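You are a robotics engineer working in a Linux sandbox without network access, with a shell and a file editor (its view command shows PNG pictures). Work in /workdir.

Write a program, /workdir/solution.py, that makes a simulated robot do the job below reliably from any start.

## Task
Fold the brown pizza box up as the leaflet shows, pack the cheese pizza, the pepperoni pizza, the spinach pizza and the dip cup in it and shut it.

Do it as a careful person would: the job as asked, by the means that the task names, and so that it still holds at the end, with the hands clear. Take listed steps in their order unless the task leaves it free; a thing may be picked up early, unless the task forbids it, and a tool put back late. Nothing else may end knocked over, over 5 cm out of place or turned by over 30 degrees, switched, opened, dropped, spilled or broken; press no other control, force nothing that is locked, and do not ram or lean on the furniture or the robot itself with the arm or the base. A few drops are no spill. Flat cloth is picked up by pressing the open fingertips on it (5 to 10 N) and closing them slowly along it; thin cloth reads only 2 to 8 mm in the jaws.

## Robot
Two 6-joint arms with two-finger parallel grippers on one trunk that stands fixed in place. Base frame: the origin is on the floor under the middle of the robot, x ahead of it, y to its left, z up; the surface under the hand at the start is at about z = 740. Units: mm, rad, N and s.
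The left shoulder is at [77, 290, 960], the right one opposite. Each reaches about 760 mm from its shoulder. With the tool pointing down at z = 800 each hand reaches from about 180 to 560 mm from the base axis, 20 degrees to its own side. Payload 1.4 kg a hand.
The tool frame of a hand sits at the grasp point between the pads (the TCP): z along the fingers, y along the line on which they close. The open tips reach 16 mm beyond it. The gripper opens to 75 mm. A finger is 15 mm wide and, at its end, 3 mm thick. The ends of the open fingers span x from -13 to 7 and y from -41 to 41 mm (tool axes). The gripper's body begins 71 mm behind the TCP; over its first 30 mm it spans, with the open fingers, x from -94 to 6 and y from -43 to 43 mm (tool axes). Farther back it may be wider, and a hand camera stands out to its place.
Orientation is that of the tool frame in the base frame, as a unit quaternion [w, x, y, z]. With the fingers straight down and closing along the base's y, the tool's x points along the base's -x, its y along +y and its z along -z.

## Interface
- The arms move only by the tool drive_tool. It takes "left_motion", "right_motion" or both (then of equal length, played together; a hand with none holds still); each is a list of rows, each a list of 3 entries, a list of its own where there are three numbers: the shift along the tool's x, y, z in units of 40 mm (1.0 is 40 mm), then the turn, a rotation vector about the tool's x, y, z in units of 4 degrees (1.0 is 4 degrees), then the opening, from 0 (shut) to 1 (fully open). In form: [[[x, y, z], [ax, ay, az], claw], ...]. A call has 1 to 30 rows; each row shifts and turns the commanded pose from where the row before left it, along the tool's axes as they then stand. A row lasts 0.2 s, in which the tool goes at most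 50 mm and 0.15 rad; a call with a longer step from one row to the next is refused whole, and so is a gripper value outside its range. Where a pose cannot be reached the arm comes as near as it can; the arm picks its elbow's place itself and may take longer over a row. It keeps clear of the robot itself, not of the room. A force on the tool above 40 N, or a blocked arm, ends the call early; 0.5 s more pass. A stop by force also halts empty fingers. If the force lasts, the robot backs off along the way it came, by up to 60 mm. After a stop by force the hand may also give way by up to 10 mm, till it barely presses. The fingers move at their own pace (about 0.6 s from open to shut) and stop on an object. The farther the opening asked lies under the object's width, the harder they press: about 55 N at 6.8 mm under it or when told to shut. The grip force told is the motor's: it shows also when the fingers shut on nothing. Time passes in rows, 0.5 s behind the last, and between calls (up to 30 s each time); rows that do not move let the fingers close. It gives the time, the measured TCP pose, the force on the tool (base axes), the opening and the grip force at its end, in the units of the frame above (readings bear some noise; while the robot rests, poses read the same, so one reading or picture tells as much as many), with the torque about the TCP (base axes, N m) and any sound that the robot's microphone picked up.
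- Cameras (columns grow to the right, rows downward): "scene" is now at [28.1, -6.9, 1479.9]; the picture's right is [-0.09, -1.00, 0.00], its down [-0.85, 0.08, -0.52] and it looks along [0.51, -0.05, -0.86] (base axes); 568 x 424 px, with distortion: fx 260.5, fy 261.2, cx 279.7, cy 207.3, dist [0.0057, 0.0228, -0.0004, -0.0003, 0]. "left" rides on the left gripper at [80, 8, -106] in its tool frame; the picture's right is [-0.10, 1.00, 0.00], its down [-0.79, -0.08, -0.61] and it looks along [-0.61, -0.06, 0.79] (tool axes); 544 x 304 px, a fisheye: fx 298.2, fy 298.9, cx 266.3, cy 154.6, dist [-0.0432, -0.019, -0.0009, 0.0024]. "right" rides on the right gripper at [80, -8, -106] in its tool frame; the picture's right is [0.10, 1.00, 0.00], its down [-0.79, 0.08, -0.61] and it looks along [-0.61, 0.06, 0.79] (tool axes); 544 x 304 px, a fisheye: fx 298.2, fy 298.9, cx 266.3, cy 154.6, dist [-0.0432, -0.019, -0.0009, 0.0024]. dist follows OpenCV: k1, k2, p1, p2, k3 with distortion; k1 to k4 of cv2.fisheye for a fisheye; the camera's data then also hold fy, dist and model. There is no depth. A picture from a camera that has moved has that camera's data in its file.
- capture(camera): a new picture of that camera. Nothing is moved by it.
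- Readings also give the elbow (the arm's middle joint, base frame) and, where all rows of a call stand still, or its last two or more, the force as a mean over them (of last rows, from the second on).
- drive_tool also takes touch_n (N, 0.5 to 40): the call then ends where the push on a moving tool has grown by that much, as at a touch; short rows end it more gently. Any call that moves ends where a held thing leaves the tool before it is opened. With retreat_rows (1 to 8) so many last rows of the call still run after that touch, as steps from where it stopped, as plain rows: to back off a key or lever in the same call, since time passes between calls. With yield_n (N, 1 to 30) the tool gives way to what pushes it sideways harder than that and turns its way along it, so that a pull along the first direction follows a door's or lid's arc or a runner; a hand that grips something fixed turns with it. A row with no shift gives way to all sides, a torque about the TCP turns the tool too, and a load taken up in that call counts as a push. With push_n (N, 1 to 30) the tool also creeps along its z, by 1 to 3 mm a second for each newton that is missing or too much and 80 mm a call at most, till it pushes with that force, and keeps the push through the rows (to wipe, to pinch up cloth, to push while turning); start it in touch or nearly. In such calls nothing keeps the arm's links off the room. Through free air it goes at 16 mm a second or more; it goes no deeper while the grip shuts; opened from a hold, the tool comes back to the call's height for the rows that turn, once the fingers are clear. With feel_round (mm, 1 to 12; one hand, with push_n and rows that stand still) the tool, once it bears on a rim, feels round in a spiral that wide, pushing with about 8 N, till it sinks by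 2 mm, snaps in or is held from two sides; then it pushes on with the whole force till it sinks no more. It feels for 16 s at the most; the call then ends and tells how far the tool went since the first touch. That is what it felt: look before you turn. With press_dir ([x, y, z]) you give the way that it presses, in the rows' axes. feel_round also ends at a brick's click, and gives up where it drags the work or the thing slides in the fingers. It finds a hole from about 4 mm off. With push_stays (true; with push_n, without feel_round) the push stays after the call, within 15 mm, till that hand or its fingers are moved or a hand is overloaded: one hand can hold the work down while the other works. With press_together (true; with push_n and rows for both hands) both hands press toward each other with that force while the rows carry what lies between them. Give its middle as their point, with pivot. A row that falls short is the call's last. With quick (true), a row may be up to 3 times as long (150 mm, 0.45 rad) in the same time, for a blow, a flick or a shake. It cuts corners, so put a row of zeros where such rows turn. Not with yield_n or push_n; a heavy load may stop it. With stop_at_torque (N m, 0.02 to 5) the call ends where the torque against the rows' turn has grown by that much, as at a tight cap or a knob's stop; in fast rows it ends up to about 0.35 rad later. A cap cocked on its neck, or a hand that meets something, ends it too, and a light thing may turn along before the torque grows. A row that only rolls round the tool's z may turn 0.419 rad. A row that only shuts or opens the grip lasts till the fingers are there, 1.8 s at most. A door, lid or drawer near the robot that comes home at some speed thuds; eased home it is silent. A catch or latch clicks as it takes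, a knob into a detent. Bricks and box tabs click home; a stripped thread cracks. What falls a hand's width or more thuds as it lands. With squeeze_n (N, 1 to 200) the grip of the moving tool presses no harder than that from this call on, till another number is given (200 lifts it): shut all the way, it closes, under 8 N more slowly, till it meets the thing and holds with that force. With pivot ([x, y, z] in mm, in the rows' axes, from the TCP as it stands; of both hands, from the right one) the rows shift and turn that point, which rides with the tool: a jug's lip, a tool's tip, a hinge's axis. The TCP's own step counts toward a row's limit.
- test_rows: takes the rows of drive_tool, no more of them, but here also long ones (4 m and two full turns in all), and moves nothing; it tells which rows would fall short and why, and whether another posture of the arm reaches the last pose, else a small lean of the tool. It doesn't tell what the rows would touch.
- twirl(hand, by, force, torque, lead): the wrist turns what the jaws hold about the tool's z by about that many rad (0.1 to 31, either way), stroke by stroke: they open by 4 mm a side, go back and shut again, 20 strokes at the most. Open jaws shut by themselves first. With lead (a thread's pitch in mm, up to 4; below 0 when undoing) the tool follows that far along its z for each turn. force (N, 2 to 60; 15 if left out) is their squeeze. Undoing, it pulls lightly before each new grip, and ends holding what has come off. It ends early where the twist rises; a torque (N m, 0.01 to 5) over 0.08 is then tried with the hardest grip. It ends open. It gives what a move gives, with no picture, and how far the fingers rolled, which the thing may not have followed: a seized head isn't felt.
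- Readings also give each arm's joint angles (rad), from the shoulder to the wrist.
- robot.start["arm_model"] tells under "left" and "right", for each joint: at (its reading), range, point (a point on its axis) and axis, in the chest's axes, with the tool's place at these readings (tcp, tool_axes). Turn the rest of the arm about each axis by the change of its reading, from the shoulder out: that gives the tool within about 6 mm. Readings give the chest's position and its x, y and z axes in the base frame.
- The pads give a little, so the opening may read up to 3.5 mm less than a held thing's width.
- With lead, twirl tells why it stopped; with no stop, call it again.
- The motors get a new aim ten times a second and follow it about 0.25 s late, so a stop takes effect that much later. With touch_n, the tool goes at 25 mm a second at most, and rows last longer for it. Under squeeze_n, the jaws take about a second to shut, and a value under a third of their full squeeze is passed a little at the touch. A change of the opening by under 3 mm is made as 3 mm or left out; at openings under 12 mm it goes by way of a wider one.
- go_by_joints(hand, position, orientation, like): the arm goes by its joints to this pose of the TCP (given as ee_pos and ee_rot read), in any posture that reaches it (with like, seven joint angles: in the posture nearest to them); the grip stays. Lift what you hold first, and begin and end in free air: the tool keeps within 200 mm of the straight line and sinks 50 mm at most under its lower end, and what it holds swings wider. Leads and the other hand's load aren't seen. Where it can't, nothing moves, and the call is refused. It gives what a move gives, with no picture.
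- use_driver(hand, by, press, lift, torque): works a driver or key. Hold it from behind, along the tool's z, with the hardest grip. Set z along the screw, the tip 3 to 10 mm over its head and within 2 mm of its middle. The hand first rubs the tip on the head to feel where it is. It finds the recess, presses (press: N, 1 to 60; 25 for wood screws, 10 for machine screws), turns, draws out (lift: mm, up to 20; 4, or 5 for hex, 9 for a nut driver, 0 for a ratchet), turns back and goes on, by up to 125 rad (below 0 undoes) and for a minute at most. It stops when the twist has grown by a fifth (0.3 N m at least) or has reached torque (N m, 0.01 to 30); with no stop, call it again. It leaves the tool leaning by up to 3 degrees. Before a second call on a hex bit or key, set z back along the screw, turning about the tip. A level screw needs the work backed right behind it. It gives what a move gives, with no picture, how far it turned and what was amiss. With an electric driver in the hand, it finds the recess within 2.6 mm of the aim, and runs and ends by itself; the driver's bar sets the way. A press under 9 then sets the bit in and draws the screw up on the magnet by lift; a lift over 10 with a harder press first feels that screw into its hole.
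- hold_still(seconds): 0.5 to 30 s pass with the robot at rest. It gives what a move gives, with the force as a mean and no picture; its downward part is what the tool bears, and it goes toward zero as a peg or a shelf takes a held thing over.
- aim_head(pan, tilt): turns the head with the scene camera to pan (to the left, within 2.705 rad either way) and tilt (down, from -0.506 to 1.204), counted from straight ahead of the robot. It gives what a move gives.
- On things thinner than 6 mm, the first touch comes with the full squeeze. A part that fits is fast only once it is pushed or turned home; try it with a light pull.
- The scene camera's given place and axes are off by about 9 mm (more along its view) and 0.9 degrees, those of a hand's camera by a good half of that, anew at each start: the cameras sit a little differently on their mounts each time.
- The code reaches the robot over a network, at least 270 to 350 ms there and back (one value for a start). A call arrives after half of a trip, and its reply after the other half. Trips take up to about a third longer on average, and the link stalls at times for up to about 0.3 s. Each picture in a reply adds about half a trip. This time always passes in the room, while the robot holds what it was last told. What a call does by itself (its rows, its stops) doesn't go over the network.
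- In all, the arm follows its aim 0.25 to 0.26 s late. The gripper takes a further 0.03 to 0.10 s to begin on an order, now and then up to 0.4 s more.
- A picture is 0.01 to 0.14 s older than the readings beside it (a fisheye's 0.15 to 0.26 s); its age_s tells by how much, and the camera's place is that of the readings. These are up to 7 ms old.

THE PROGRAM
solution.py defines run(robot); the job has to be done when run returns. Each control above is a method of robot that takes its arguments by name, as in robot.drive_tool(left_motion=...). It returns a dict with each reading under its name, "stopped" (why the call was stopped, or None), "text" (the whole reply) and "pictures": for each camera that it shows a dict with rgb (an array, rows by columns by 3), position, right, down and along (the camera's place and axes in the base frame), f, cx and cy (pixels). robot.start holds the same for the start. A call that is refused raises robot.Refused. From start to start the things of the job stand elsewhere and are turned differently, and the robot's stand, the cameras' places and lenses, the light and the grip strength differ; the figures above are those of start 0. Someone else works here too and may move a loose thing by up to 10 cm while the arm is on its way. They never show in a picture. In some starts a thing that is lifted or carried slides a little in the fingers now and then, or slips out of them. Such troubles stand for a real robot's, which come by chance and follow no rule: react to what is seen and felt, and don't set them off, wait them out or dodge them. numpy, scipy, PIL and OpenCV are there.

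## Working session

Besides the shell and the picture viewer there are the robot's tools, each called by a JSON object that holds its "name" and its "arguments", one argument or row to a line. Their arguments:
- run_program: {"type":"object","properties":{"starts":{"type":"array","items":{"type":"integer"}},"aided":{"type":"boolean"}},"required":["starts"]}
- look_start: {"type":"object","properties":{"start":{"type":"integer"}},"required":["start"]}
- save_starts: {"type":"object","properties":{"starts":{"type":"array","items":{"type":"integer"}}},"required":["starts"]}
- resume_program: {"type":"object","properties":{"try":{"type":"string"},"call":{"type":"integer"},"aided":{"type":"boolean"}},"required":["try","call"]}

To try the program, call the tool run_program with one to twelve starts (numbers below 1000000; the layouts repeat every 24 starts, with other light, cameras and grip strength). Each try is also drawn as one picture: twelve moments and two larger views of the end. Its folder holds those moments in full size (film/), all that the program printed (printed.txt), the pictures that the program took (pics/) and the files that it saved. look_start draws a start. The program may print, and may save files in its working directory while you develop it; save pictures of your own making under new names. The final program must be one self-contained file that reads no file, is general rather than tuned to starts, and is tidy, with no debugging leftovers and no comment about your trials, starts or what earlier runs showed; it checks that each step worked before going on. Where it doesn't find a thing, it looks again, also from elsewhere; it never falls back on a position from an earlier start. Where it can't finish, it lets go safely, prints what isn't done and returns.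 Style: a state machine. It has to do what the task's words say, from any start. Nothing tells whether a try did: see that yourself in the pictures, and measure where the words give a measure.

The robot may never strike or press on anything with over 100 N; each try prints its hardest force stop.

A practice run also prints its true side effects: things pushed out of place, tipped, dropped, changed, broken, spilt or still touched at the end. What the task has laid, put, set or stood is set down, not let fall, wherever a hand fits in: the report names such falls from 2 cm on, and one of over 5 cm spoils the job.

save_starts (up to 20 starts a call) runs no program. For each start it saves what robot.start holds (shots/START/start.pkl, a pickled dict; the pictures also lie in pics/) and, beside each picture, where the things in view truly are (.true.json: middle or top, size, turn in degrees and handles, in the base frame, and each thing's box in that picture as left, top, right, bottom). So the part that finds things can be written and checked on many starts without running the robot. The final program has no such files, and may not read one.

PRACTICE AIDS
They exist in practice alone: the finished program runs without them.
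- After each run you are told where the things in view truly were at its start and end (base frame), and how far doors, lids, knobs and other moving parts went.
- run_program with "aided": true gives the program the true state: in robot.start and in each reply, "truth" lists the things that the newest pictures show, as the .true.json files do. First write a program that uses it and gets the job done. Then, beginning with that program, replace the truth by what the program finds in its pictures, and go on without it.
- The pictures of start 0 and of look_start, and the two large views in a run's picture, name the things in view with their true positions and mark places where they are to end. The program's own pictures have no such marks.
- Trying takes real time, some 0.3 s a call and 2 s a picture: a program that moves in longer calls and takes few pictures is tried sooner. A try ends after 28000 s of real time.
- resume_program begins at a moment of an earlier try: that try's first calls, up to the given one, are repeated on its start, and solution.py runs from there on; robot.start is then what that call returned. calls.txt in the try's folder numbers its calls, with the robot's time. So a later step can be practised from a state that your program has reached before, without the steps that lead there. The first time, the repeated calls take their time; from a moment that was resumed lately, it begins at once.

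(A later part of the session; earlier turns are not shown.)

```bash
cd /workdir; cat src/g_job.py
```

```text
# ---------------------------------------------------------------- the job

FRONT = ('front wall', 'wall top', 'inner wall')
LID = ('back wall', 'lid')
ENDS_OF_BOX = ('far ', 'near ')
LOCKED = 245            # the least sum of the front's creases with the tabs in their slots
SET = .65               # the share of a bend, beyond its first 11 degrees, that stays


@dataclass(frozen=True)
class Fold:
    """A step of the leaflet."""
    plan: str               # the method that plans it
    creases: tuple
    least: float            # what they add up to when it is done
    rest: float = 0.        # where a single crease should come to rest
    most: float = 0.        # how far it may be bent for that
    before: str = 'base'    # the panel that bars this step once it is up


FOLDS = (*(Fold('plan_side', (end + 'side',), 84, 91, 160, end + 'front ear') for end in ENDS_OF_BOX),
         *(Fold('plan_ear', (end + 'front ear',), 78, 93, 165, 'front wall') for end in ENDS_OF_BOX),
         *(Fold('plan_ear', (end + 'side',), 80, 93, 165, 'front wall') for end in ENDS_OF_BOX),
         Fold('plan_front', FRONT, 80), Fold('plan_tuck', FRONT, LOCKED),
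         *(Fold('plan_ear', (end + 'back ear',), 66, 88, 165, 'back wall') for end in ENDS_OF_BOX),
         *(Fold('plan_wing', (end + 'wing',), 88, 95, 172, 'back wall') for end in ENDS_OF_BOX),
         Fold('plan_flap', ('flap',), 48, 58, 125, 'back wall'))
LID_UP = Fold('plan_lid', LID, 35)


class Job:
    """The state machine: each state is a method that gives the name of the next. Every step that touches the box is followed
    by 'inspect', which measures what it did, and by 'choose', which repeats it or goes on."""
    MOST_TRIES, MOST_TROUBLES = 5, 25

    def __init__(self, robot):
        self.rig = Packer(robot)
        self.tries, self.troubles, self.calibrated = Counter(), 0, False
        self.fold, self.farther, self.places = None, Counter(), []
        self.place, self.thing, self.packed, self.undone = None, None, {}, 'the box is not folded'

    def step(self, state):
        try:
            return getattr(self, state)()
        except (Trouble, self.rig.robot.Refused) as trouble:
            print(f'{state}: {trouble}')
            self.troubles += 1
            self.rig.withdraw()
            return 'give_up' if self.troubles > self.MOST_TROUBLES else 'inspect' if self.calibrated else 'survey'

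    def give_up(self):
        self.rig.withdraw()
        print('Not finished:', self.undone)

    # Looking

    def overview(self, guesses, span):
        """Clears the view and finds the box, in one of these states, with the scene camera; if need be from other sides."""
        rig = self.rig
        for hand in rig.hands:
            rig.park(hand)
        for pan in (None, .3, -.3):
            if pan is not None:
                rig.note(rig.robot.aim_head(pan=pan, tilt=1.))
            view = rig.view()
            found = rig.whereabouts(view, guesses, span)
            if found:
                rig.box = found
                rig.unsettle(span / 13, 3)
            placed = [guess.moved(*rig.box.centre[:2], rig.box.yaw) for guess in guesses if guess.lid_side == rig.box.lid_side]
            free = list(rig.outcomes[-1])
            rig.box = fold_to_fit([view], placed, free, (20, 10, 5)) if free else placed[0]
            seen = rig.fit(view, skip=free)
            if pan is not None:
                rig.note(rig.robot.aim_head(pan=0., tilt=1.))
            if seen:
                return view
        raise Trouble('the box is not found')

    def survey(self):
        rig = self.rig
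        rig.box = None
        rig.forget()
        rig.note(rig.robot.aim_head(pan=0., tilt=1.))
        for hand in rig.hands:
            rig.park(hand, afresh=True)
        view = self.overview([Box(450, -84 * side, 0, side) for side in (1, -1)], 400)
        plan = Plan(view)
        rig.table_edge, rig.leaflet = plan.table_edge(), plan.leaflet(rig.box)
        return 'calibrate'

    def calibrate(self):
        rig = self.rig
        before = rig.view()
        for hand in rig.hands:
            rig.calibrate(hand)
            rig.park(hand)
        after = rig.view()
        before.p, before.R = after.p, after.R
        for view in (before, after):
            view.register(rig.box, np.diag(np.repeat([20., 1], 3) ** 2))
        say('moved px', norm(before.project(rig.box.rim[0]) - after.project(rig.box.rim[0])).max())
        if norm(before.project(rig.box.rim[0]) - after.project(rig.box.rim[0])).max() > 1.5:
            raise Trouble('the blank has been moved')
        self.calibrated = True
        return 'inspect'

    def inspect(self):
        """Finds the box and the things, and measures the creases that the last step has worked on."""
        rig = self.rig
        view = self.overview([rig.box.folded(outcome) for outcome in rig.outcomes], 130)
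        self.note_table(view)
        free = list(rig.outcomes[-1])
        if free:
            views = [view]
            for _ in range(2):
                hand, aim = rig.vantage(self.fold.creases, views[1:])
                views.append(rig.look_from(hand, aim))
                rig.park(hand)
                rig.fit(views[-1], skip=free, earlier=views[:-1])
                rig.box = fold_to_fit(views, [rig.box.folded(outcome) for outcome in rig.outcomes], free)
            measured(self, free, views)
            short = self.fold.rest - rig.box.folds(self.fold.creases)
            if 0 < short < .6 * self.fold.rest:
                self.farther[self.fold] += min(short / SET, 15)
            if rig.box.folds(FRONT) > LOCKED:
                rig.box = rig.box.folded({end + name: 90 for end in ENDS_OF_BOX for name in ('side', 'front ear')})
        rig.outcomes = [{}]
        return 'choose'

    def note_table(self, view):
        """Notes where the things and their boards are, and the best place for the box."""
        rig, plan = self.rig, Plan(view)
        rig.table_edge, rig.leaflet = plan.table_edge(), plan.leaflet(rig.box)
        rig.feet = rig.things_in(view)
        if self.thing in rig.feet:
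            self.note_packed(rig.feet[self.thing])
        rig.feet = {**{thing: foot for thing, foot in rig.feet.items() if not rig.box.holds(foot)},
                    **{thing: rig.box.at(*spot) for thing, spot in self.packed.items()}}
        rig.boards = plan.boards(rig.box, rig.table_edge, [foot for foot in rig.feet.values() if not rig.box.holds(foot)])
        self.note_places(plan)

    def note_places(self, plan):
        """Ranks the places to which the box can be slid: square to the robot, within easy reach, clear of the other things.
        The sides are best taken up well on the table or well over its edge."""
        rig, box, room = self.rig, self.rig.box, plan.room(self.rig.box, self.rig.table_edge)
        creased = box.angles['flap'] > 40
        least = max(rig.table_edge + 102, 395) if creased else 395
        goals = np.array([(*box.centre[:2], box.yaw)] + [(least + x, y, 0) for x in range(-40, 31, 5) for y in range(-204, 205, 6)])
        outline = np.unique(((box.rim[0] - box.centre) @ box.axes * [.1, .1 * box.lid_side, 0]).round(), axis=0) * 10

        def placed(points, poses):
            return points @ rot(Z, poses[:, 2]).transpose(0, 2, 1) + poses[:, None] * [1, 1, 0]

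        gaps = [sample(room, plan.cells(placed(outline, goals[0] + (goals - goals[0]) * share))[..., ::-1]).min(1) for share in (.33, .67, 1)]
        x, y, yaw = goals.T
        costs = abs(x - least) + abs(y + 84 * box.lid_side) / 2 + 5 * abs(yaw) + 4 * np.maximum(45 - gaps[-1], 0) + 20 * np.maximum(10 - np.min(gaps, 0), 0)
        if creased:
            costs += 3 * np.maximum(least - x, 0) * (least > 395)
        else:
            far_side = placed(np.array([(91, y * box.lid_side, 0) for y in range(-150, 330, 30)]), goals)
            costs += 4 * np.maximum(130 - rig.before_leaflet(far_side).min(1), 0)
            costs += 6 * np.maximum(23 - abs(x - rig.table_edge - 133), 0) * (box.angles['near side'] < 40)
        order = 1 + costs[1:].argsort()
        self.places = [box.moved(*goals[i]) for i in order if costs[i] < costs[order[0]] + 250]
        self.place = self.places[0] if costs[0] > costs[order[0]] + (35 if box.angles['far side'] < 40 else 55) else None
        say('place', self.places[0].centre, round(costs[order[0]]), round(costs[0]), rig.table_edge, rig.leaflet.min(), {t.name[:4]: f.round().tolist() for t, f in rig.feet.items()})

    def note_packed(self, foot):
        """Counts the thing in hand as packed if that place, where it has been seen, is in the box."""
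        if self.rig.box.holds(foot):
            self.packed[self.thing] = (foot - self.rig.box.centre) @ self.rig.box.axes
            self.thing = None

    def is_due(self, fold):
        """Whether a fold has still to be made. A little less will do where it has been made more than once."""
        box, allowance = self.rig.box, 2 * max(self.tries['make_fold', fold] - 1, 0)
        return box.folds(fold.creases) < fold.least - allowance and box.angles[fold.before] < 30

    def choose(self):
        """Picks the first step that is not done yet."""
        rig, box = self.rig, self.rig.box
        folds = [fold for fold in FOLDS if self.is_due(fold)]
        loose = [thing for thing in THINGS if thing not in self.packed]
        self.fold = folds[0] if folds else LID_UP
        if folds:
            state, what = 'seat' if box.folds(FRONT) > LOCKED and rig.clicks < 2 and not self.tries['seat', self.fold] else 'make_fold', self.fold
            self.undone = f'the {what.creases[0]} is not folded, nothing is packed and the box is not shut'
        elif loose:
            state, self.thing, what = 'pack', loose[0], loose[0]
            self.undone = f'not packed: {", ".join(thing.name for thing in loose)}; the box is not shut'
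        elif box.folds(LID) < 176.5:
            state = 'make_fold' if box.folds(LID) < LID_UP.least else 'shut' if box.folds(LID) < 168 else 'press_lid'
            what, self.undone = LID_UP, 'the box is not shut'
        else:
            return 'finish'
        if self.place and box.folds(LID) < 10 and self.tries['shift', what] < 3 and not self.tries['make_room', what]:
            state = 'shift'
        rig.failures = self.tries[state, what]
        self.tries[state, what] += 1
        return state if self.tries[state, what] <= self.MOST_TRIES else 'give_up'

    def finish(self):
        for hand in self.rig.hands:
            self.rig.park(hand)
        print('The box is folded, packed and shut.')

    # Folding

    def make_fold(self):
        try:
            plan = getattr(self, self.fold.plan)()
        except NoRoom:
            return 'make_room'
        self.rig.bend(*plan)
        return 'inspect'

    def make_room(self):
        """Finds the best place for the box at which the hands can make the fold."""
        rig, box, tried = self.rig, self.rig.box, [self.rig.box]
        self.tries['make_room', self.fold] += 1
        for place in self.places:
            if len(tried) < 20 and min(norm(place.centre - other.centre) for other in tried) > 17:
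                tried.append(place)
                rig.box = box.moved(*place.centre[:2], 0)
                try:
                    getattr(self, self.fold.plan)()
                    self.place = rig.box
                    return 'shift'
                except NoRoom:
                    continue
                finally:
                    rig.box, rig.outcomes = box, [{}]
        return 'give_up'

    def shift(self):
        floor = [(0, 2)] if self.packed else [(x, y) for x in range(-70, 71, 20) for y in (-70, -40, -10)]
        self.rig.drag(self.place, [floor, [(x, y) for x in range(-70, 71, 20) for y in (230, 260)]])
        return 'inspect'

    def seat(self):
        """Presses the inner wall right down, so that its tabs click home."""
        rig = self.rig
        aims = [(hand, Aim(rig.box.at(0, -91, 52), plumb(way * rig.box.axes[:, 1]), .8)) for hand in rig.hands for way in (1, -1)]
        hand, aim = min(aims, key=lambda pair: rig.strain(pair[0], pair[1:]) + norm(pair[1].point - pair[0].arm.base) / 100)
        rig.press(hand, aim, 32)
        rig.let_up(hand)
        return 'inspect'

    # The plan for a fold is the working hand, its strokes, the other hand's stance and press, and the seconds to hold the bend.

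    def overbend(self):
        return min(self.fold.rest / SET + 11 + self.farther[self.fold], self.fold.most)

    def plan_panel(self, edges, spots):
        """Takes a panel up at one of these points of its edge and bends it over, while the other hand presses on one of the spots."""
        rig, (name,), angle = self.rig, self.fold.creases, self.overbend()
        creases = [Crease(rig.box, name, V(*edge, 0)) for edge in edges]
        options = [(abs(lean) / 12, hand, crease.scoop(sign, lean, angle, crease.at(0, crease.width + 10)[0] < rig.table_edge))
                   for hand in rig.hands for crease in creases for lean in (0, -14, 14) for sign in (1, -1)]
        return *rig.team(options, spots, [rig.box.folded({name: a}) for a in (45, 90, angle)]), 27, 12

    def plan_side(self):
        name, = self.fold.creases
        sign = PANELS[name][2][0]
        self.rig.expect([name.replace('side', part) for part in ('side', 'front ear', 'back ear')], (45, 0, 0), (86, -10, -10), (91, -28, -28))
        return self.plan_panel([(140 * sign, y) for y in range(-60, 61, 30)], [(x * sign, y) for x in range(-35, 26, 15) for y in range(-80, 81, 20)])

    def plan_wing(self):
        sign = PANELS[self.fold.creases[0]][2][0]
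        self.rig.expect(self.fold.creases, [45], [96])
        return self.plan_panel([(127.7 * sign, y) for y in range(215, 291, 25)], [(x * sign, y) for x in range(-35, 26, 15) for y in range(170, 311, 20)])

    def plan_flap(self):
        self.rig.expect(self.fold.creases, [28], [60])
        return self.plan_panel([(x, 367) for x in (-30, 0, 30)], [(x, y) for x in range(-40, 41, 20) for y in range(195, 271, 15)])

    def plan_ear(self):
        """Rolls an ear in. A side that leans out is drawn in by its front ear."""
        rig, name, angle = self.rig, self.fold.creases[0].replace('side', 'front ear'), self.overbend()
        toward = PANELS[name][2][1]
        crease = Crease(rig.box, name, V(138 * np.sign(PANELS[name][3][0, 0]), 127 * toward, 0))
        options = [((tilt / 18) ** 2, hand, crease.roll(sign, rot(np.cross(crease.foot - hand.arm.base, Z), tilt), angle, self.fold.rest, 22 * (toward < 0)))
                   for hand in rig.hands for tilt in (0, 10, 20, 30) for sign in (1, -1)]
        spots = [(x, y) for x in range(-40, 41, 20) for y in ((0, 20, 40, 60, 80) if toward < 0 else (-50, -30, 200, 230, 260, 290))]
        rig.expect([name, PANELS[name][0]][:1 + (toward < 0)], (45, 86), (88, 76), (88, 86))
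        return *rig.team(options, spots, [rig.box.folded({name: a}) for a in (90, angle)], grip=.8), 16, 12

    def team_for_front(self, strokes, rows):
        rig = self.rig
        options = [(abs(lean) / 12 + abs(x) / 25, hand, strokes(Front(rig.box, x), sign, lean))
                   for hand in rig.hands for x in (0, -15, 15) for lean in (0, -14, 14) for sign in (1, -1)]
        boxes = [rig.box.folded(dict(zip(FRONT, (90, a, a)))) for a in (30, 50)]
        return rig.team(options, [(x, y) for x in range(-40, 41, 20) for y in rows], boxes, grip=.8)

    def plan_front(self):
        self.rig.expect(FRONT, (22, 15, 0), (52, 47, 2))
        return *self.team_for_front(Front.scoop, range(-10, 61, 14)), 18, 10

    def plan_tuck(self):
        self.rig.clicks = 0
        self.rig.expect(FRONT, (55, 55, 35), (88, 75, 60), (90, 83, 96))
        return *self.team_for_front(Front.tuck, (60, 80, 120, 160)), 20, 1

    def plan_lid(self):
        rig = self.rig
        options = [(abs(lean) / 12, hand, Lid(rig.box).lift(sign, lean)) for hand in rig.hands for lean in (0, -14, 14) for sign in (1, -1)]
        boxes = [rig.box.folded(dict(zip(LID, angles))) for angles in ((45, 20), (90, 14))]
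        rig.expect(LID, (14, 8), (30, 30), (50, 11))
        return *rig.team(options, [(x, y) for x in (-8, 0, 8) for y in (-12, -4, 4)], boxes), 15, 5

    # Packing and shutting

    def pack(self):
        rig = self.rig
        in_sight = self.thing in rig.feet and self.tries['pack', self.thing] % 3
        foot = rig.feet[self.thing] if in_sight else rig.seek(self.thing)
        self.note_packed(foot)
        if self.thing:
            rig.transfer(self.thing, foot)
        return 'inspect'

    def expect_lid(self):
        rest = min(self.rig.box.angles['flap'], 70)
        self.rig.expect((*LID, 'flap'), (90, 90, 88), (88, 76, rest), (48, 38, rest))

    def shut(self):
        self.expect_lid()
        self.rig.shut()
        return 'inspect'

    def press_lid(self):
        """Pushes a lid that stands a little ajar right down."""
        rig = self.rig
        self.expect_lid()
        hand, top = rig.hands[::rig.box.lid_side][1], Lid(rig.box).guide(166, 50.5)
        rig.travel(hand, top.shifted(60 * Z))
        rig.move(hand, top.shifted(8 * Z, force=-2 * Z), top.but(force=-4 * Z), speed=5, still=2)
        peek(hand, 'press', 0)
        rig.wait(10)
        rig.let_up(hand)
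        return 'inspect'


def run(robot):
    job, state = Job(robot), 'survey'
    while state:
        state = job.step(state)
```

```bash
cd /workdir; cat src/f_hands.py
```

```text
# ---------------------------------------------------------------- what the hands do

def leanings(tilts, ways=8, rolls=8):
    """Tool axes that lean from plumb by each of these tilts, all ways round and in all rolls, and the tilt of each."""
    circle = lambda n: rot(Z, np.arange(n) * 360 / n)[:, :, 0]
    pairs = [(rot(axis, tilt) @ plumb(way), tilt) for tilt in tilts for axis in circle(ways if tilt else 1) for way in circle(rolls)]
    return tuple(np.array(part) for part in zip(*pairs))


class Crease:
    """The crease of a panel, across from a point of its free edge."""
    SPRING = .026    # N mm for each degree that it is bent from its rest and each mm of its length

    def __init__(self, box, name, spot):
        _, at, out, _ = PANELS[name]
        flat = box.folded({name: 0})
        self.name, self.width = name, (spot - at) @ out
        self.foot = flat.place(name, spot - out * self.width)
        self.out, self.up = flat.ways(name)
        self.length = np.ptp(PANELS[name][3] @ np.cross(out, Z)[:2])
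        self.rest = box.angles[name]

    def along(self, angle):
        return self.out * np.cos(np.radians(angle)) + self.up * np.sin(np.radians(angle))

    def normal(self, angle):
        return self.along(angle + 90)

    def at(self, angle, radius, behind=0.):
        return self.foot + self.along(angle) * radius - self.normal(angle) * behind

    def moment(self, angle):
        """What it takes to bend it so far: it springs, and beyond a limit it also takes a set."""
        return self.SPRING * self.length * np.clip(angle - self.rest, 0, .4 * angle + 7)

    def scoop(self, sign, lean, end, hangs):
        """Strokes by which the outer finger of the open hand takes a panel up and bends it over. A panel that lies on the table is
        first pried up by a hard push on its edge, so that the finger can get under it."""
        def aim(angle, under, push, shift=0 * Z, bears=1):
            grip = np.interp(angle, (55, 100), (1, .45))
            tip = V(4, 37.5 * grip * sign, 16)
            point = self.at(angle, self.width) - np.interp(angle, (35, 90), (under, 12)) * Z
            point = point if angle < 90 else self.at(angle, self.width - np.interp(angle, (90, 120), (12, 16)), 1.5)
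            level = np.interp(angle, (35, 60, 120, 145, 170), (push, *bend * V(1, 1, .55, .1)))
            level *= np.clip((angle - self.rest + 10) / 50, 0, 1) if self.rest > 30 else 1
            force = Z * np.interp(angle, (0, 10, 45, 100, 130, 170), (3, 8, 7, 0, -.9 * bend, -1.6 * bend)) - self.out * level
            force = force * bears if point[2] > TABLE + .5 or hangs else V(*force[:2] * bears, -7)
            return Aim(point + shift, rot(self.out, lean) @ plumb(self.out, sign * Y, tip), grip, tip, force, springy=angle > 65)

        strokes, start, bend = [], self.rest * (self.rest > 15), 1.8 * self.length / self.width
        if not start and not hangs:
            pry = [aim(angle, 1.5, 26) for angle in range(5, 36, 5)] + [aim(30, 1.5, 12), aim(25, 1.5, 4), aim(22, 1.5, 0, 10 * self.out, 0)]
            strokes = [[aim(0, 1.5, 0, 8 * self.out, 0)], [aim(0, 1.5, 6), aim(0, 1.5, 22)], pry]
            start = 9
        under = 8 if hangs else min(1.5 + self.width * np.sin(np.radians(start)), 12)
        marks = [start] + [mark for mark in (40, 76, 96, 114, 132, 150) if start + 15 < mark < end - 8] + [end]
        arcs = [[aim(angle, under, 10) for angle in np.linspace(a, b, int((b - a) / 6) + 2)[1:]] for a, b in zip(marks, marks[1:])]
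        arcs[0][:1] = aim(start, under, 12).steps_to(arcs[0][0], 8)
        if end > 130:
            arcs.append([arcs[-1][-1].but(force=2.6 * bend * self.normal(end + 8), springy=False)])
        back = np.linspace(end, .6 * end - 18, 6)
        return [*strokes, [aim(start, under, 0, (8 + start / 10) * self.out, 0)], [aim(start, under, 12)], *arcs,
                [aim(angle, 12, 0, bears=max(1 - k / 3, 0)) for k, angle in enumerate(back)] + [aim(back[-1], 12, 0, 5 * self.out + 25 * Z, 0)]]

    def roll(self, sign, lean, end, rest, righting):
        """Strokes by which a hand takes an upright ear loosely between its fingers, from above, and rolls it round its crease.
        That pushes a loose side out, so the hand at last pinches the ear and draws the side in by so many degrees."""
        down = np.cross(self.out, self.up) * -np.sign(np.cross(self.out, self.up)[2])

        def aim(angle, grip=.2, pushes=1):
            R = lean @ frame(down, sign * self.along(max(angle, -8)))
            play = max(6 - 10 * abs(R[:, 2] @ self.normal(angle)) / (R[:, 2] @ down), 0)
            return Aim(self.at(angle, 38, -play * pushes) + 9.5 * down, R, grip, V(2, 0, 6), squeeze=10)

        way = [aim(angle) for angle in np.linspace(self.rest, end, 20)[1:]]
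        way[-1] = way[-1].but(force=self.normal(end) * self.moment(end) / 38)
        held = aim(rest, 0, 0)
        drawn = held.shifted(np.radians(righting) * (30 * self.along(90) + 46 * down))
        righted = [held] * 6 + held.steps_to(drawn.but(force=3 * down), 6) + [drawn.but(force=3 * down)] * 10
        return [[aim(self.rest, .5, 0)], [aim(self.rest, .2, 0)], way,
                [aim(angle, .2, 0) for angle in np.linspace(end, rest, 8)] + (righted if righting else [])
                + [drawn.but(grip=.35)] * 2 + [held.shifted(-35 * down, grip=.35)]]


class Front(Crease):
    """The front wall, the wall top and the inner wall, which roll up together. The curl is the sum of the upper two creases."""
    SPRING, INNER = .04, 44.2

    def __init__(self, box, x):
        super().__init__(box, 'front wall', V(x, -144.5, 0))
        self.curl = box.angles['wall top'] + box.angles['inner wall']

    def touch(self, wall, curl, radius, behind=0.):
        """A point of the inner wall, and the force there that holds all three creases so."""
        top = 3.5 * self.along(wall + np.clip(curl - 10, curl / 2, 96))
        knee = self.at(wall, self.width) + top
        point = knee + top + radius * self.along(wall + curl) - behind * self.normal(wall + curl)
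        levers = np.cross(np.cross(self.out, self.up), [point - self.foot, point - knee])
        moments = self.moment(wall), np.interp(curl - self.curl, (0, 24, 100), (0, 170, 250))
        return point, levers.T @ np.linalg.solve(levers @ levers.T + 30 * np.eye(2), moments)

    def scoop(self, sign, lean):
        """Strokes by which the outer finger of the open hand pries the edge up, gets under it and bends all three creases."""
        def aim(wall, curl, under, push, shift=0 * Z, bears=1):
            grip = np.interp(wall + curl, (70, 130), (1, .45))
            tip = V(4, 37.5 * grip * sign, 16)
            point, force = self.touch(wall, curl, self.INNER) if wall + curl < 90 else self.touch(wall, curl, self.INNER - 12, 1.5)
            force = force - np.interp(wall, (20, 50), (push, 0)) * unit(point - self.foot) + np.interp(wall, (30, 55), (5, 0)) * Z
            point = point - np.interp(wall + curl, (40, 89, 90), (under, max(under, 12 * (under > 2)), 0)) * Z
            force = force * bears if point[2] > TABLE + .5 else V(*force[:2] * bears, -7)
            return Aim(point + shift, rot(self.out, lean) @ plumb(self.out, sign * Y, tip), grip, tip, force)

        strokes, wall, curl = [], self.rest, self.curl
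        if wall + curl / 2 < 14:
            beside, grasp = aim(0, 0, 1.5, 0, 8 * self.out, 0), [aim(0, 0, 1.5, 11)]
            pry = lambda *pairs: [aim(0, 0, 1.5, 7)] + [aim(a, .9 * a, 1.5, push) for a, push in pairs]
            strokes = [[beside], grasp, pry((2, 5), (4, 5), (7, 5), (4, 4), (2, 2)) + [aim(1, 1, 1.5, 0, 3 * self.out, 0), beside], grasp,
                       pry(*((a, 5) for a in (2, 4, 7, 10, 14, 18, 22, 26, 30)), (22, 3), (15, 1)) + [aim(12, 8, 1.5, 0, 6 * self.out, 0)]]
            wall, curl = 8, 2
        way = [(a, np.interp(a, (wall, 45, 90), (curl, max(curl, 36), 66))) for a in np.arange(90, wall + 2, -5)[::-1]] + [(90, c) for c in range(72, 103, 6)]
        arc = [aim(a, c, 12, 2) for a, c in way]
        back = [aim(a, c, 12, 0, bears=max(1 - k / 4, 0)) for k, (a, c) in enumerate(np.linspace(way[-1], (45, 42), 7))]
        return [*strokes, [aim(wall, curl, 12, 0, 9 * self.out, 0)], [aim(wall, curl, 12, 3)], arc[:5], arc[5:-6], arc[-6:], back + [back[-1].shifted(8 * self.out + 25 * Z)]]

    def tuck(self, sign, lean):
        """Strokes by which one finger curls the inner wall over and down, while the other comes to bear on the front wall's top.
        The jaws shut aslant, which lifts the inner wall, so that its tabs slide over the floor and do not jam."""
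        corner = self.at(90, self.width + .5, 1.5)

        def aim(wall, curl, behind=1.5):
            point, force = self.touch(wall, curl, 33, behind)
            R = rot(np.cross(Z, self.out), -np.interp(curl, (105, 145), (0, 17))) @ rot(self.out, lean) @ plumb(np.cross(self.out, Z) * sign)
            grip = (58 if curl <= 100 else (point - corner) @ R[:, 1] * sign + np.interp(curl, (118, 145), (19, 0))) / 75
            tip = V(4, (37.5 * grip + np.interp(wall + curl, (150, 180), (3, 0))) * sign, 16)
            force = force if curl < 100 else -np.interp(curl, (120, 145), (1, 4)) * self.out - np.interp(curl, (125, 145), (8, 13)) * Z
            return Aim(point, R, grip, tip, force)

        way = np.linspace((self.rest, self.curl), (90, np.clip(self.curl + 34, 78, 98)), 9)
        last = aim(90, 155).by_tip(TIPS).but(force=-4 * self.out - 6 * Z, squeeze=45)
        shut = last.shifted(7 * sign * -last.R[:, 1], grip=0., force=-5 * self.out - 12 * Z)
        seated = shut.shifted(4 * self.out + Z, R=rot(np.cross(self.out, Z), 10) @ shut.R, force=-3 * self.out - 18 * Z)
        away = seated.but(grip=.5, force=0 * Z)
        return [[aim(*way[0], 14).but(force=0 * Z)], [aim(*pair) for pair in way], [aim(90, c) for c in range(int(way[-1][1]) + 6, 121, 6)],
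                [aim(90, c) for c in range(125, 156, 5)], [last, last.towards(shut, .5)] + [shut] * 8, [seated] * 4,
                [seated.but(squeeze=13)] * 6, [seated.but(squeeze=8)] * 6, [away] * 3 + [away.shifted(-38 * away.R[:, 2])]]


class Lid(Crease):
    """The back wall and the lid, which rise together, and the flap at their end. The slope is the sum of the first two creases."""
    LENGTH, FLAP = 183.3, 39.3

    def __init__(self, box):
        super().__init__(box, 'back wall', V(0, 144.4, 0))
        self.slope, self.flap = self.rest + box.angles['lid'], box.angles['flap']
        self.hinge = np.cross(self.out, Z)

    def touch(self, wall, slope, radius, behind=0.):
        return self.at(wall, self.width) + radius * self.along(slope) - behind * self.normal(slope)

    def push(self, sign, lean, wall, slope, radius, tilt, grip=0., off=0.):
        """The aim of a hand whose leading finger pushes on the lid's outside."""
        R = rot(self.out, lean) @ rot(self.hinge, -tilt) @ plumb(self.out, sign * Y)
        force = self.normal(slope) * np.interp(slope, (self.slope, 115, 180), (0, 170, 230)) / radius
        return Aim(self.touch(wall, slope, radius, 2 + off), R, grip, V(2, -sign * (37.5 * grip + 2), 16), force)

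    def lift(self, sign, lean):
        """Strokes by which a hand lifts the lid by its flap, so that it stays off the table, then gets under it,
        slides down to its crease and brings the back wall upright."""
        def pinch(slope, grip=0., off=0.):
            along = self.along(slope + self.flap)
            R = rot(self.normal(slope + self.flap), lean) @ frame(-along, sign * self.hinge)
            return Aim(self.touch(.4 * slope, slope, self.LENGTH) + (self.FLAP - 17 + off) * along, R, grip, squeeze=14)

        def aim(wall, slope, radius):
            tilt = np.interp(slope, (30, 58), (38, 62))
            under = (self.LENGTH - radius) * np.tan(np.radians(max(102 - tilt - slope, 0)))
            pushed = self.push(self.roll_of(pinch(0)), 0, wall, slope, radius, tilt, off=min(under, 25))
            return pushed.but(force=self.normal(slope) * self.moment(wall) / (radius + self.width))

        def way(*marks):
            return [aim(*mark) for a, b in zip(marks, marks[1:]) for mark in np.linspace(a, b, 6)[1:]]

        start, lid = max(self.slope, 0), max(self.slope - self.rest, 11)
        under, raised, near = (5, 11, 163), (30, 58, 163), (52, 52 + lid, 5)
        first = aim(*under if self.slope < 54 else (self.rest, self.slope, 5)).but(force=0 * Z)
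        strokes = [[pinch(start, .6, 30), pinch(start, .6)], [pinch(start)] * 4, [pinch(slope) for slope in np.linspace(start, 58, 12)[1:]],
                   [pinch(slope) for slope in (46, 34, 22)] + [pinch(20, .5)] * 2 + [pinch(20, .5, 35)]] * (self.slope < 14)
        strokes.append([first.shifted(150 * self.out + 90 * Z if self.slope >= 54 else 60 * self.out + 130 * Z), first.shifted(60 * self.out), first])
        strokes += [way(under, raised), way(raised, (37, 62, 90), near)] * (self.slope < 54)
        back = [aim(wall, wall + lid, 5).but(force=0 * Z) for wall in (80, 65, 50)]
        return [*strokes, way(near, (70, 70 + lid, 5), (93, 93 + lid, 5)), back + [back[-1].shifted(150 * self.out + 50 * Z)]]

    def roll_of(self, aim):
        return np.sign(aim.R[:, 1] @ self.out)

    def lower(self, sign, lean, slope):
        """The aim of an open hand whose one finger pushes the lid over, near its crease, so that the back wall is upright
        before the wings get to the ears. The other finger comes to stand behind the back wall."""
        tilt = np.interp(slope, (75, 120, 140, 156, 172), (62, 50, 42, 34, 21))
        wall, grip = np.interp(slope, (self.slope, 115), (self.rest, 90)), np.interp(slope, (125, 155), (.88, .75))
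        return self.push(sign, lean, wall, slope, 55, tilt, grip)

    def felt_by(self, hand):
        """How far the box has slid toward its back, and the lid's slope, from the fingertips of the hand that lowers it."""
        tip = hand.aim.tip
        slid = (hand.now(tip * [1, 0, 1] - np.sign(tip) * Y * hand.width / 2).point - self.foot) @ self.out - CARD / 2
        lever = hand.now(tip).point - self.at(90, self.width) - slid * self.out
        return slid, np.degrees(np.arctan2(lever @ Z, lever @ self.out) % (2 * np.pi) + 1 / norm(lever))

    def guide(self, before, height, push=0., tilt=-1.):
        """The aim of open fingers whose sides make a steep ramp for the flap's edge, so far before the lid's crease and so high."""
        point = self.foot - before * self.out + (height - CARD / 2) * Z
        return Aim(point, frame(rot(self.hinge, tilt) @ -Z, self.out), .9, V(6, 0, 15), push * self.out)


class Hands(Rig):
    """Looks, presses and folds."""
    AXES, TILTS = leanings((0, 15, 30, 42, 54))

    def stances(self, hand, points, costs, obstacles, avoid=None, limit=50., grip=0.):
        """The cost and the aim of the best way for the fingertips to stand on one of the points, clear of the obstacles
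        and of the other arm's balls to avoid. Open fingers both stand."""
        level = abs(self.AXES[:, 2, 1]) * grip < .01
        R, tilts = self.AXES[level], self.TILTS[level]
        q = hand.joints(points[:, None], R, TIPS).reshape(-1, 6)
        cost = (costs[:, None] + (tilts / 30) ** 2).ravel() + np.maximum(22 - slack(q), 0) / 8
        order = np.argsort(cost)[:(slack(q) > 6).sum()]
        best = limit, None
        for part in np.array_split(order, len(order) // 200 + 1):
            if not len(part) or cost[part[0]] > best[0]:
                break
            gaps = self.clearance(hand, q[part], grip, obstacles) + 2
            if avoid is not None:
                gaps = np.minimum(gaps, gap(hand.balls(q[part], grip, GUARD), avoid) - 14)
            total = cost[part] + np.where(gaps > 2, np.maximum(20 - gaps, 0) / 8, np.inf)
            point, axes = divmod(part[total.argmin()], len(R))
            best = min(best, (total.min(), Aim(points[point], R[axes], grip)), key=lambda pair: pair[0])
        return best

    def land(self, hand, aim, depth=15.):
        """Comes down on the surface that lies about at the aim. Tells whether it is there."""
        self.move(hand, aim.shifted(5 * Z), speed=10)
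        free = hand.force[2]
        for down in np.arange(1, depth, 1.7):
            self.move(hand, aim.shifted(-down * Z), speed=3)
            if hand.force[2] > np.clip(free + 3, 4.5, 6):
                self.felt(hand, aim.point[2] - .5)
                return True
        return False

    def press(self, hand, aim, force):
        """Presses the shut fingertips on the card."""
        self.travel(hand, aim.shifted(16 * Z))
        if not self.land(hand, aim):
            raise Trouble('nothing is felt under the fingertips')
        self.move(hand, hand.aim.but(point=V(*hand.aim.point[:2], hand.now().point[2]), force=-Z * force), still=2)
        self.bear_down(hand, force)

    def bear_down(self, hand, force):
        """Goes a little deeper till the hand presses down with about that force."""
        for _ in range(3):
            short = force - (hand.force[2] - hand.load()[2]) / 2
            if short > 2.5:
                self.move(hand, hand.aim.shifted(-Z * min(short / 2, 4)), speed=1.5, still=2)

    def expect_box(self):
        """Makes sure that nobody has moved the box since it was last looked at."""
        if self.whereabouts(self.view(), [self.box], 130, 300):
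            raise Trouble('the box is not where it was')

    def whereabouts(self, view, guesses, span, margin=60):
        """The box's rough place if a view shows it, by that margin, away from where it is thought to be, else None."""
        plan = Plan(view)
        score, box = plan.search([guess.moved(*guess.centre[:2], guess.yaw + turn) for guess in guesses for turn in range(-48, 49, 3)], span)
        if self.box: say('whereabouts', (box.centre - self.box.centre)[:2], box.yaw - self.box.yaw, score - plan.search(guesses, 4)[0])
        return box if not self.box or score > plan.search(guesses, 4)[0] + margin else None

    def let_up(self, *hands):
        """Ends a press without dragging the card."""
        self.follow({hand: [hand.aim.shifted(4 * Z, force=0 * Z), hand.aim.shifted(30 * Z, force=0 * Z)] for hand in hands}, speed=9)

    def bearing(self, stance, aims):
        """The aims of a working hand and of the other, which presses the card down and bears against it.
        The level part of each force is turned toward that other hand, so that the box does not swing round."""
        pairs = []
        for aim in aims:
            level, toward = aim.force * [1, 1, 0], unit((stance.point - aim.point) * [1, 1, 0])
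            if not stance.grip and level @ toward > .8 * norm(level) > 0:
                level = toward * (level @ level) / (level @ toward)
            pairs.append((aim.but(force=level + aim.force[2] * Z), stance.but(force=stance.force[2] * Z - .6 * level)))
        return zip(*pairs)

    def work(self, hand, aims, **options):
        holder = self.other(hand)
        self.follow(dict(zip((hand, holder), self.bearing(holder.aim, aims))), **options)

    def viewpoints(self, hand, targets, distances):
        """Aims from which the hand's camera sees one of the targets just ahead of the open fingers, and their joints."""
        R = self.AXES[self.TILTS < 45][:, None, None]
        offset = hand.mount[0] - TIPS + V(-.44, 0, .9) * V(*distances)[:, None]
        points = np.array(targets)[:, None] - apply(R, offset)
        R = np.broadcast_to(R, (*points.shape, 3)).reshape(-1, 3, 3)
        points = points.reshape(-1, 3)
        q, other = hand.joints(points, R, TIPS), self.other(hand)
        good = np.flatnonzero((slack(q) > 8) & (points[:, 2] > TABLE + 75))
        good = good[(self.clearance(hand, q[good], 1, self.obstacles()) > 25)
                    & (gap(hand.balls(q[good], 1, GUARD), other.balls(other.sent, other.aim.grip, GUARD)) > 25)]
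        return [Aim(points[i], R[i], 1.) for i in good], q[good]

    def look_from(self, hand, aim):
        self.travel(hand, aim)
        self.move(hand, aim, still=2)
        return self.view(hand)

    def vantage(self, names, earlier):
        """The hand and the aim, away from those of the earlier views, from which the edges best show how these creases stand.
        An edge shows well by its flutes or against the table."""
        box, options = self.box, []
        moving = box.carried(names[:1])
        motions = np.array([box.folded({name: box.angles[name] + 1}).rim[0] - box.rim[0] for name in names])
        target = box.rim[0][box.CUT & moving].mean(0)
        for hand in self.hands:
            for aim in self.viewpoints(hand, [target], (200, 250))[0]:
                view = hand.lens_at(aim)
                index, point, across, backed = view.outline(box, box.CUT)
                ground = view.on_level(point, TABLE)
                clear = ~backed & (ground[:, 0] > self.table_edge + 10) & (self.before_leaflet(ground) > 0)
                weight = np.where(clear | ((box.rim[2][index] * unit(view.p - point)).sum(1) > .4), 1, .3)
                shifts = ((view.project(point + motions[:, index]) - view.project(point)) * across).sum(-1) * weight * moving[index]
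                told = np.linalg.slogdet(shifts @ shifts.T + np.eye(len(names)))[1] / len(names) + np.log((clear & ~moving[index]).sum() + 10)
                told -= sum(6 * max(.7 - norm(unit(view.p - target) - unit(other.p - target)), 0) for other in earlier)
                options.append((told - abs(hand.command(aim) - hand.q).max() / 5, hand, aim))
        for _, hand, aim in sorted(options, key=lambda option: -option[0])[:20]:
            if self.route(hand, aim)[2] > 5:
                return hand, aim
        raise Trouble('no hand can get a view of the box')

    def calibrate(self, hand, looks=6):
        """Looks at the flat blank from the postures that show much of it and tell most about the arm's errors."""
        first, views = 12 * self.hands.index(hand), []
        aims, q = self.viewpoints(hand, [self.box.at(x, y) for x in (-50, 50) for y in (-110, 0, 120, 250)], (230, 290))
        shown = np.array([hand.lens_at(aim).shows(self.box.rim[0][self.box.CUT][::6], 20).mean() for aim in aims])
        seen = np.array([hand.dependence(joints) for joints in q]) / np.repeat([1.2, .3], 3)[:, None]
        known, told = np.linalg.inv(self.doubt[first:first + 12, first:first + 12]), seen.transpose(0, 2, 1) @ seen
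        for _ in range(looks):
            choice = (np.linalg.slogdet(known + told)[1] - .25 * abs(q - hand.q).max(1) - 6 * np.maximum(.55 - shown, 0)).argmax()
            known, shown[choice] = known + told[choice], 0
            views.append(self.look_from(hand, aims[choice]))
        shifts = [shift for view in views if (shift := hand.camera_shift(view)) is not None]
        hand.shift = np.median(shifts, 0) if shifts else hand.shift
        for view in views:
            hand.place_camera(view)
            looks -= self.fit(view, least=.75)
        if looks > 2:
            raise Trouble(f'the {hand.name} camera does not find the blank')

    def drag(self, goal, spots):
        """Slides the box to the goal with both hands pressed on it, each on one of its flat spots. They creep on the card,
        so they go farther than it does."""
        box, stance, avoid = self.box, {}, None
        way = [box.moved(*(box.centre + (goal.centre - box.centre) * share * 1.3)[:2], box.yaw + (goal.yaw - box.yaw) * share * 1.5)
               for share in np.linspace(0, 1, 7)]
        for hand, flat in zip(self.hands[::-box.lid_side], spots):
            ends = np.array([[end.at(x, y, CARD) for x, y in flat] for end in (box, way[-1])])
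            reach = norm((ends - hand.arm.base)[..., :2])
            nearest = ends[..., 0].min(0)
            costs = np.maximum(reach - 430, 0).sum(0) / 40 + np.maximum(375 - nearest, 0) / 6 + 99 * (nearest < self.table_edge + 20)
            _, aim = self.stances(hand, ends[0], costs, self.obstacles(), avoid)
            if aim is None:
                raise Trouble('no place to press on the box')
            spot = (aim.point - box.centre) @ box.axes
            stance[hand] = spot, aim
            avoid = hand.sweep([aim.but(point=step.at(*spot)) for step in way])
        for hand, (_, aim) in stance.items():
            self.press(hand, aim, 10)
        plans = {}
        for hand, (spot, _) in stance.items():
            points = [hand.aim.point + step.at(*spot) - box.at(*spot) for step in way]
            pulls = 4.3 * unit(np.gradient(points, axis=0))
            plans[hand] = [hand.aim.but(point=point, force=pull - 10 * Z) for point, pull in zip(points, pulls)]
        self.box = goal
        self.unsettle(10, 2.5)
        self.follow(plans, speed=8, still=2)
        for _ in range(2):
            lags = {hand: (aims[-1].point - hand.now().point) * [1, 1, 0] for hand, aims in plans.items()}
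            self.follow({hand: [hand.aim.shifted(lag + 4 * unit(lag))] for hand, lag in lags.items()}, speed=6, still=2)
        self.follow({hand: [hand.aim.but(point=hand.now().point, force=-10 * Z)] for hand in plans}, speed=8)
        self.let_up(*self.hands)

    def brace(self, worker, aims, spots, boxes, limit, grip):
        """The cost and the aim of the best press for the other hand while the worker goes through its aims.
        Shut fingertips have to stand in the line of the push."""
        points = np.array([self.box.at(x, y, CARD) for x, y in spots])
        start = max(aims, key=lambda aim: norm(aim.force[:2]))
        off_line = np.degrees(np.arccos(np.clip(unit((points - start.point)[:, :2]) @ unit(start.force[:2]), -1, 1))) * (not grip)
        costs = (off_line / 16) ** 2 + norm(points - start.point) / 150
        costs[(points[:, 0] < self.table_edge + 15 + 35 * grip) | (off_line > 33)] = np.inf
        hands, (centres, radii) = (worker, self.other(worker)), worker.sweep(aims)
        for margin in (0, 8, 16, 30):
            cost, stance = self.stances(hands[1], points, costs, self.obstacles(*boxes), (centres, radii + margin), limit, grip)
            if not stance or min(gap(*(hand.balls(hand.command(aim), aim.grip, GUARD) for hand, aim in zip(hands, pair)))
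                                 for pair in zip(*self.bearing(stance.but(force=-25 * Z), aims))) > 13:
                return cost, stance
        return limit, None

    def strain(self, hand, aims):
        """How awkward these aims are for a hand; endless where it cannot go through them."""
        q = np.array([hand.joints(aim.point, aim.R, aim.tip) for aim in aims])
        loaded = min(slack(hand.command(aim)) for aim in aims)
        if slack(q).min() < 2 or loaded < -2:
            return np.inf
        grips, loose = np.array([aim.grip for aim in aims]), self.obstacles(None)
        standing = self.box.folded(dict.fromkeys(self.outcomes[-1], 0)).balls
        room = min(self.clearance(hand, q, grips, loose).min(), gap(hand.ends(q, grips), loose).min() - 3,
                   gap(hand.balls(q, grips, HULL[HULL[:, 3] < -45]), standing).min() - 3)
        return np.inf if room < -1 else max(20 - slack(q).min(), 0) / 8 + max(3 - loaded, 0) / 2 + max(6 - room, 0) / 4

    def variety(self):
        """A little chance in the costs, so that a step that has failed is tried in another way."""
        return self.chance.random() * min(self.failures, 3)

    def team(self, options, spots, boxes, grip=0.):
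        """Of the options (cost, hand, parts of its aims), the best together with a press of the other hand on one of the spots."""
        best = 20., None
        options = [(cost + self.strain(hand, sum(parts, [])[::2]) + self.variety(), hand, parts) for cost, hand, parts in options]
        for cost, hand, parts in sorted(options, key=lambda option: option[0])[:16]:
            if cost + 1 < best[0]:
                aims = sum((part[::-3] for part in parts), [parts[0][0], parts[0][0].shifted(25 * Z)])
                more, stance = self.brace(hand, aims, spots, boxes, best[0] - cost, grip)
                if stance:
                    best = cost + more, (hand, parts, stance)
        if best[1] is None:
            raise NoRoom('the two hands find no room')
        hand, parts, stance = best[1]
        say('team', round(best[0], 1), hand.name, (parts[0][0].point - self.box.centre) @ self.box.axes, parts[0][0].R[:, 2].round(2).tolist(), 'holder', (stance.point - self.box.centre) @ self.box.axes, stance.R[:, 2].round(2).tolist())
        return best[1]

    def bend(self, hand, strokes, stance, press, dwell):
        """One hand presses the card down; the other makes its strokes on a panel, and dwells before the last, which lets it go."""
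        holder, first, offset, more = self.other(hand), strokes[0][0].but(force=0 * Z), 0 * Z, 0.
        self.park(hand)
        self.unsettle(3, 1)
        self.press(holder, stance, press)
        self.expect_box()
        self.travel(hand, first.shifted(22 * Z))
        if strokes[0][0].force[2] < 0 and self.land(hand, first):
            offset = (hand.now(first.tip).point[2] - TABLE) * Z
        for stroke in strokes[:-1]:
            aims = [aim.shifted(offset, force=aim.force + more * aim.springy * unit(aim.force * [1, 1, 0])) for aim in stroke]
            self.work(hand, aims, speed=5, squeeze_n=stroke[-1].squeeze)
            peek(hand, 'stroke')
            ahead = (hand.now(hand.aim.tip).point - hand.aim.point) @ unit(hand.aim.force * [1, 1, 0])
            more += .15 * (np.clip(ahead, -2, 10) - ahead) * hand.aim.springy
            if ahead > 22:
                self.work(hand, [hand.aim.but(force=0 * Z)], speed=10)
                raise Trouble('the finger has slipped off the card')
        peek(hand, 'over', 0)
        self.wait(dwell)
        self.work(hand, strokes[-1], speed=10, squeeze_n=strokes[-1][-1].squeeze)
        self.assume()
        self.park(hand)
        self.let_up(holder)
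```

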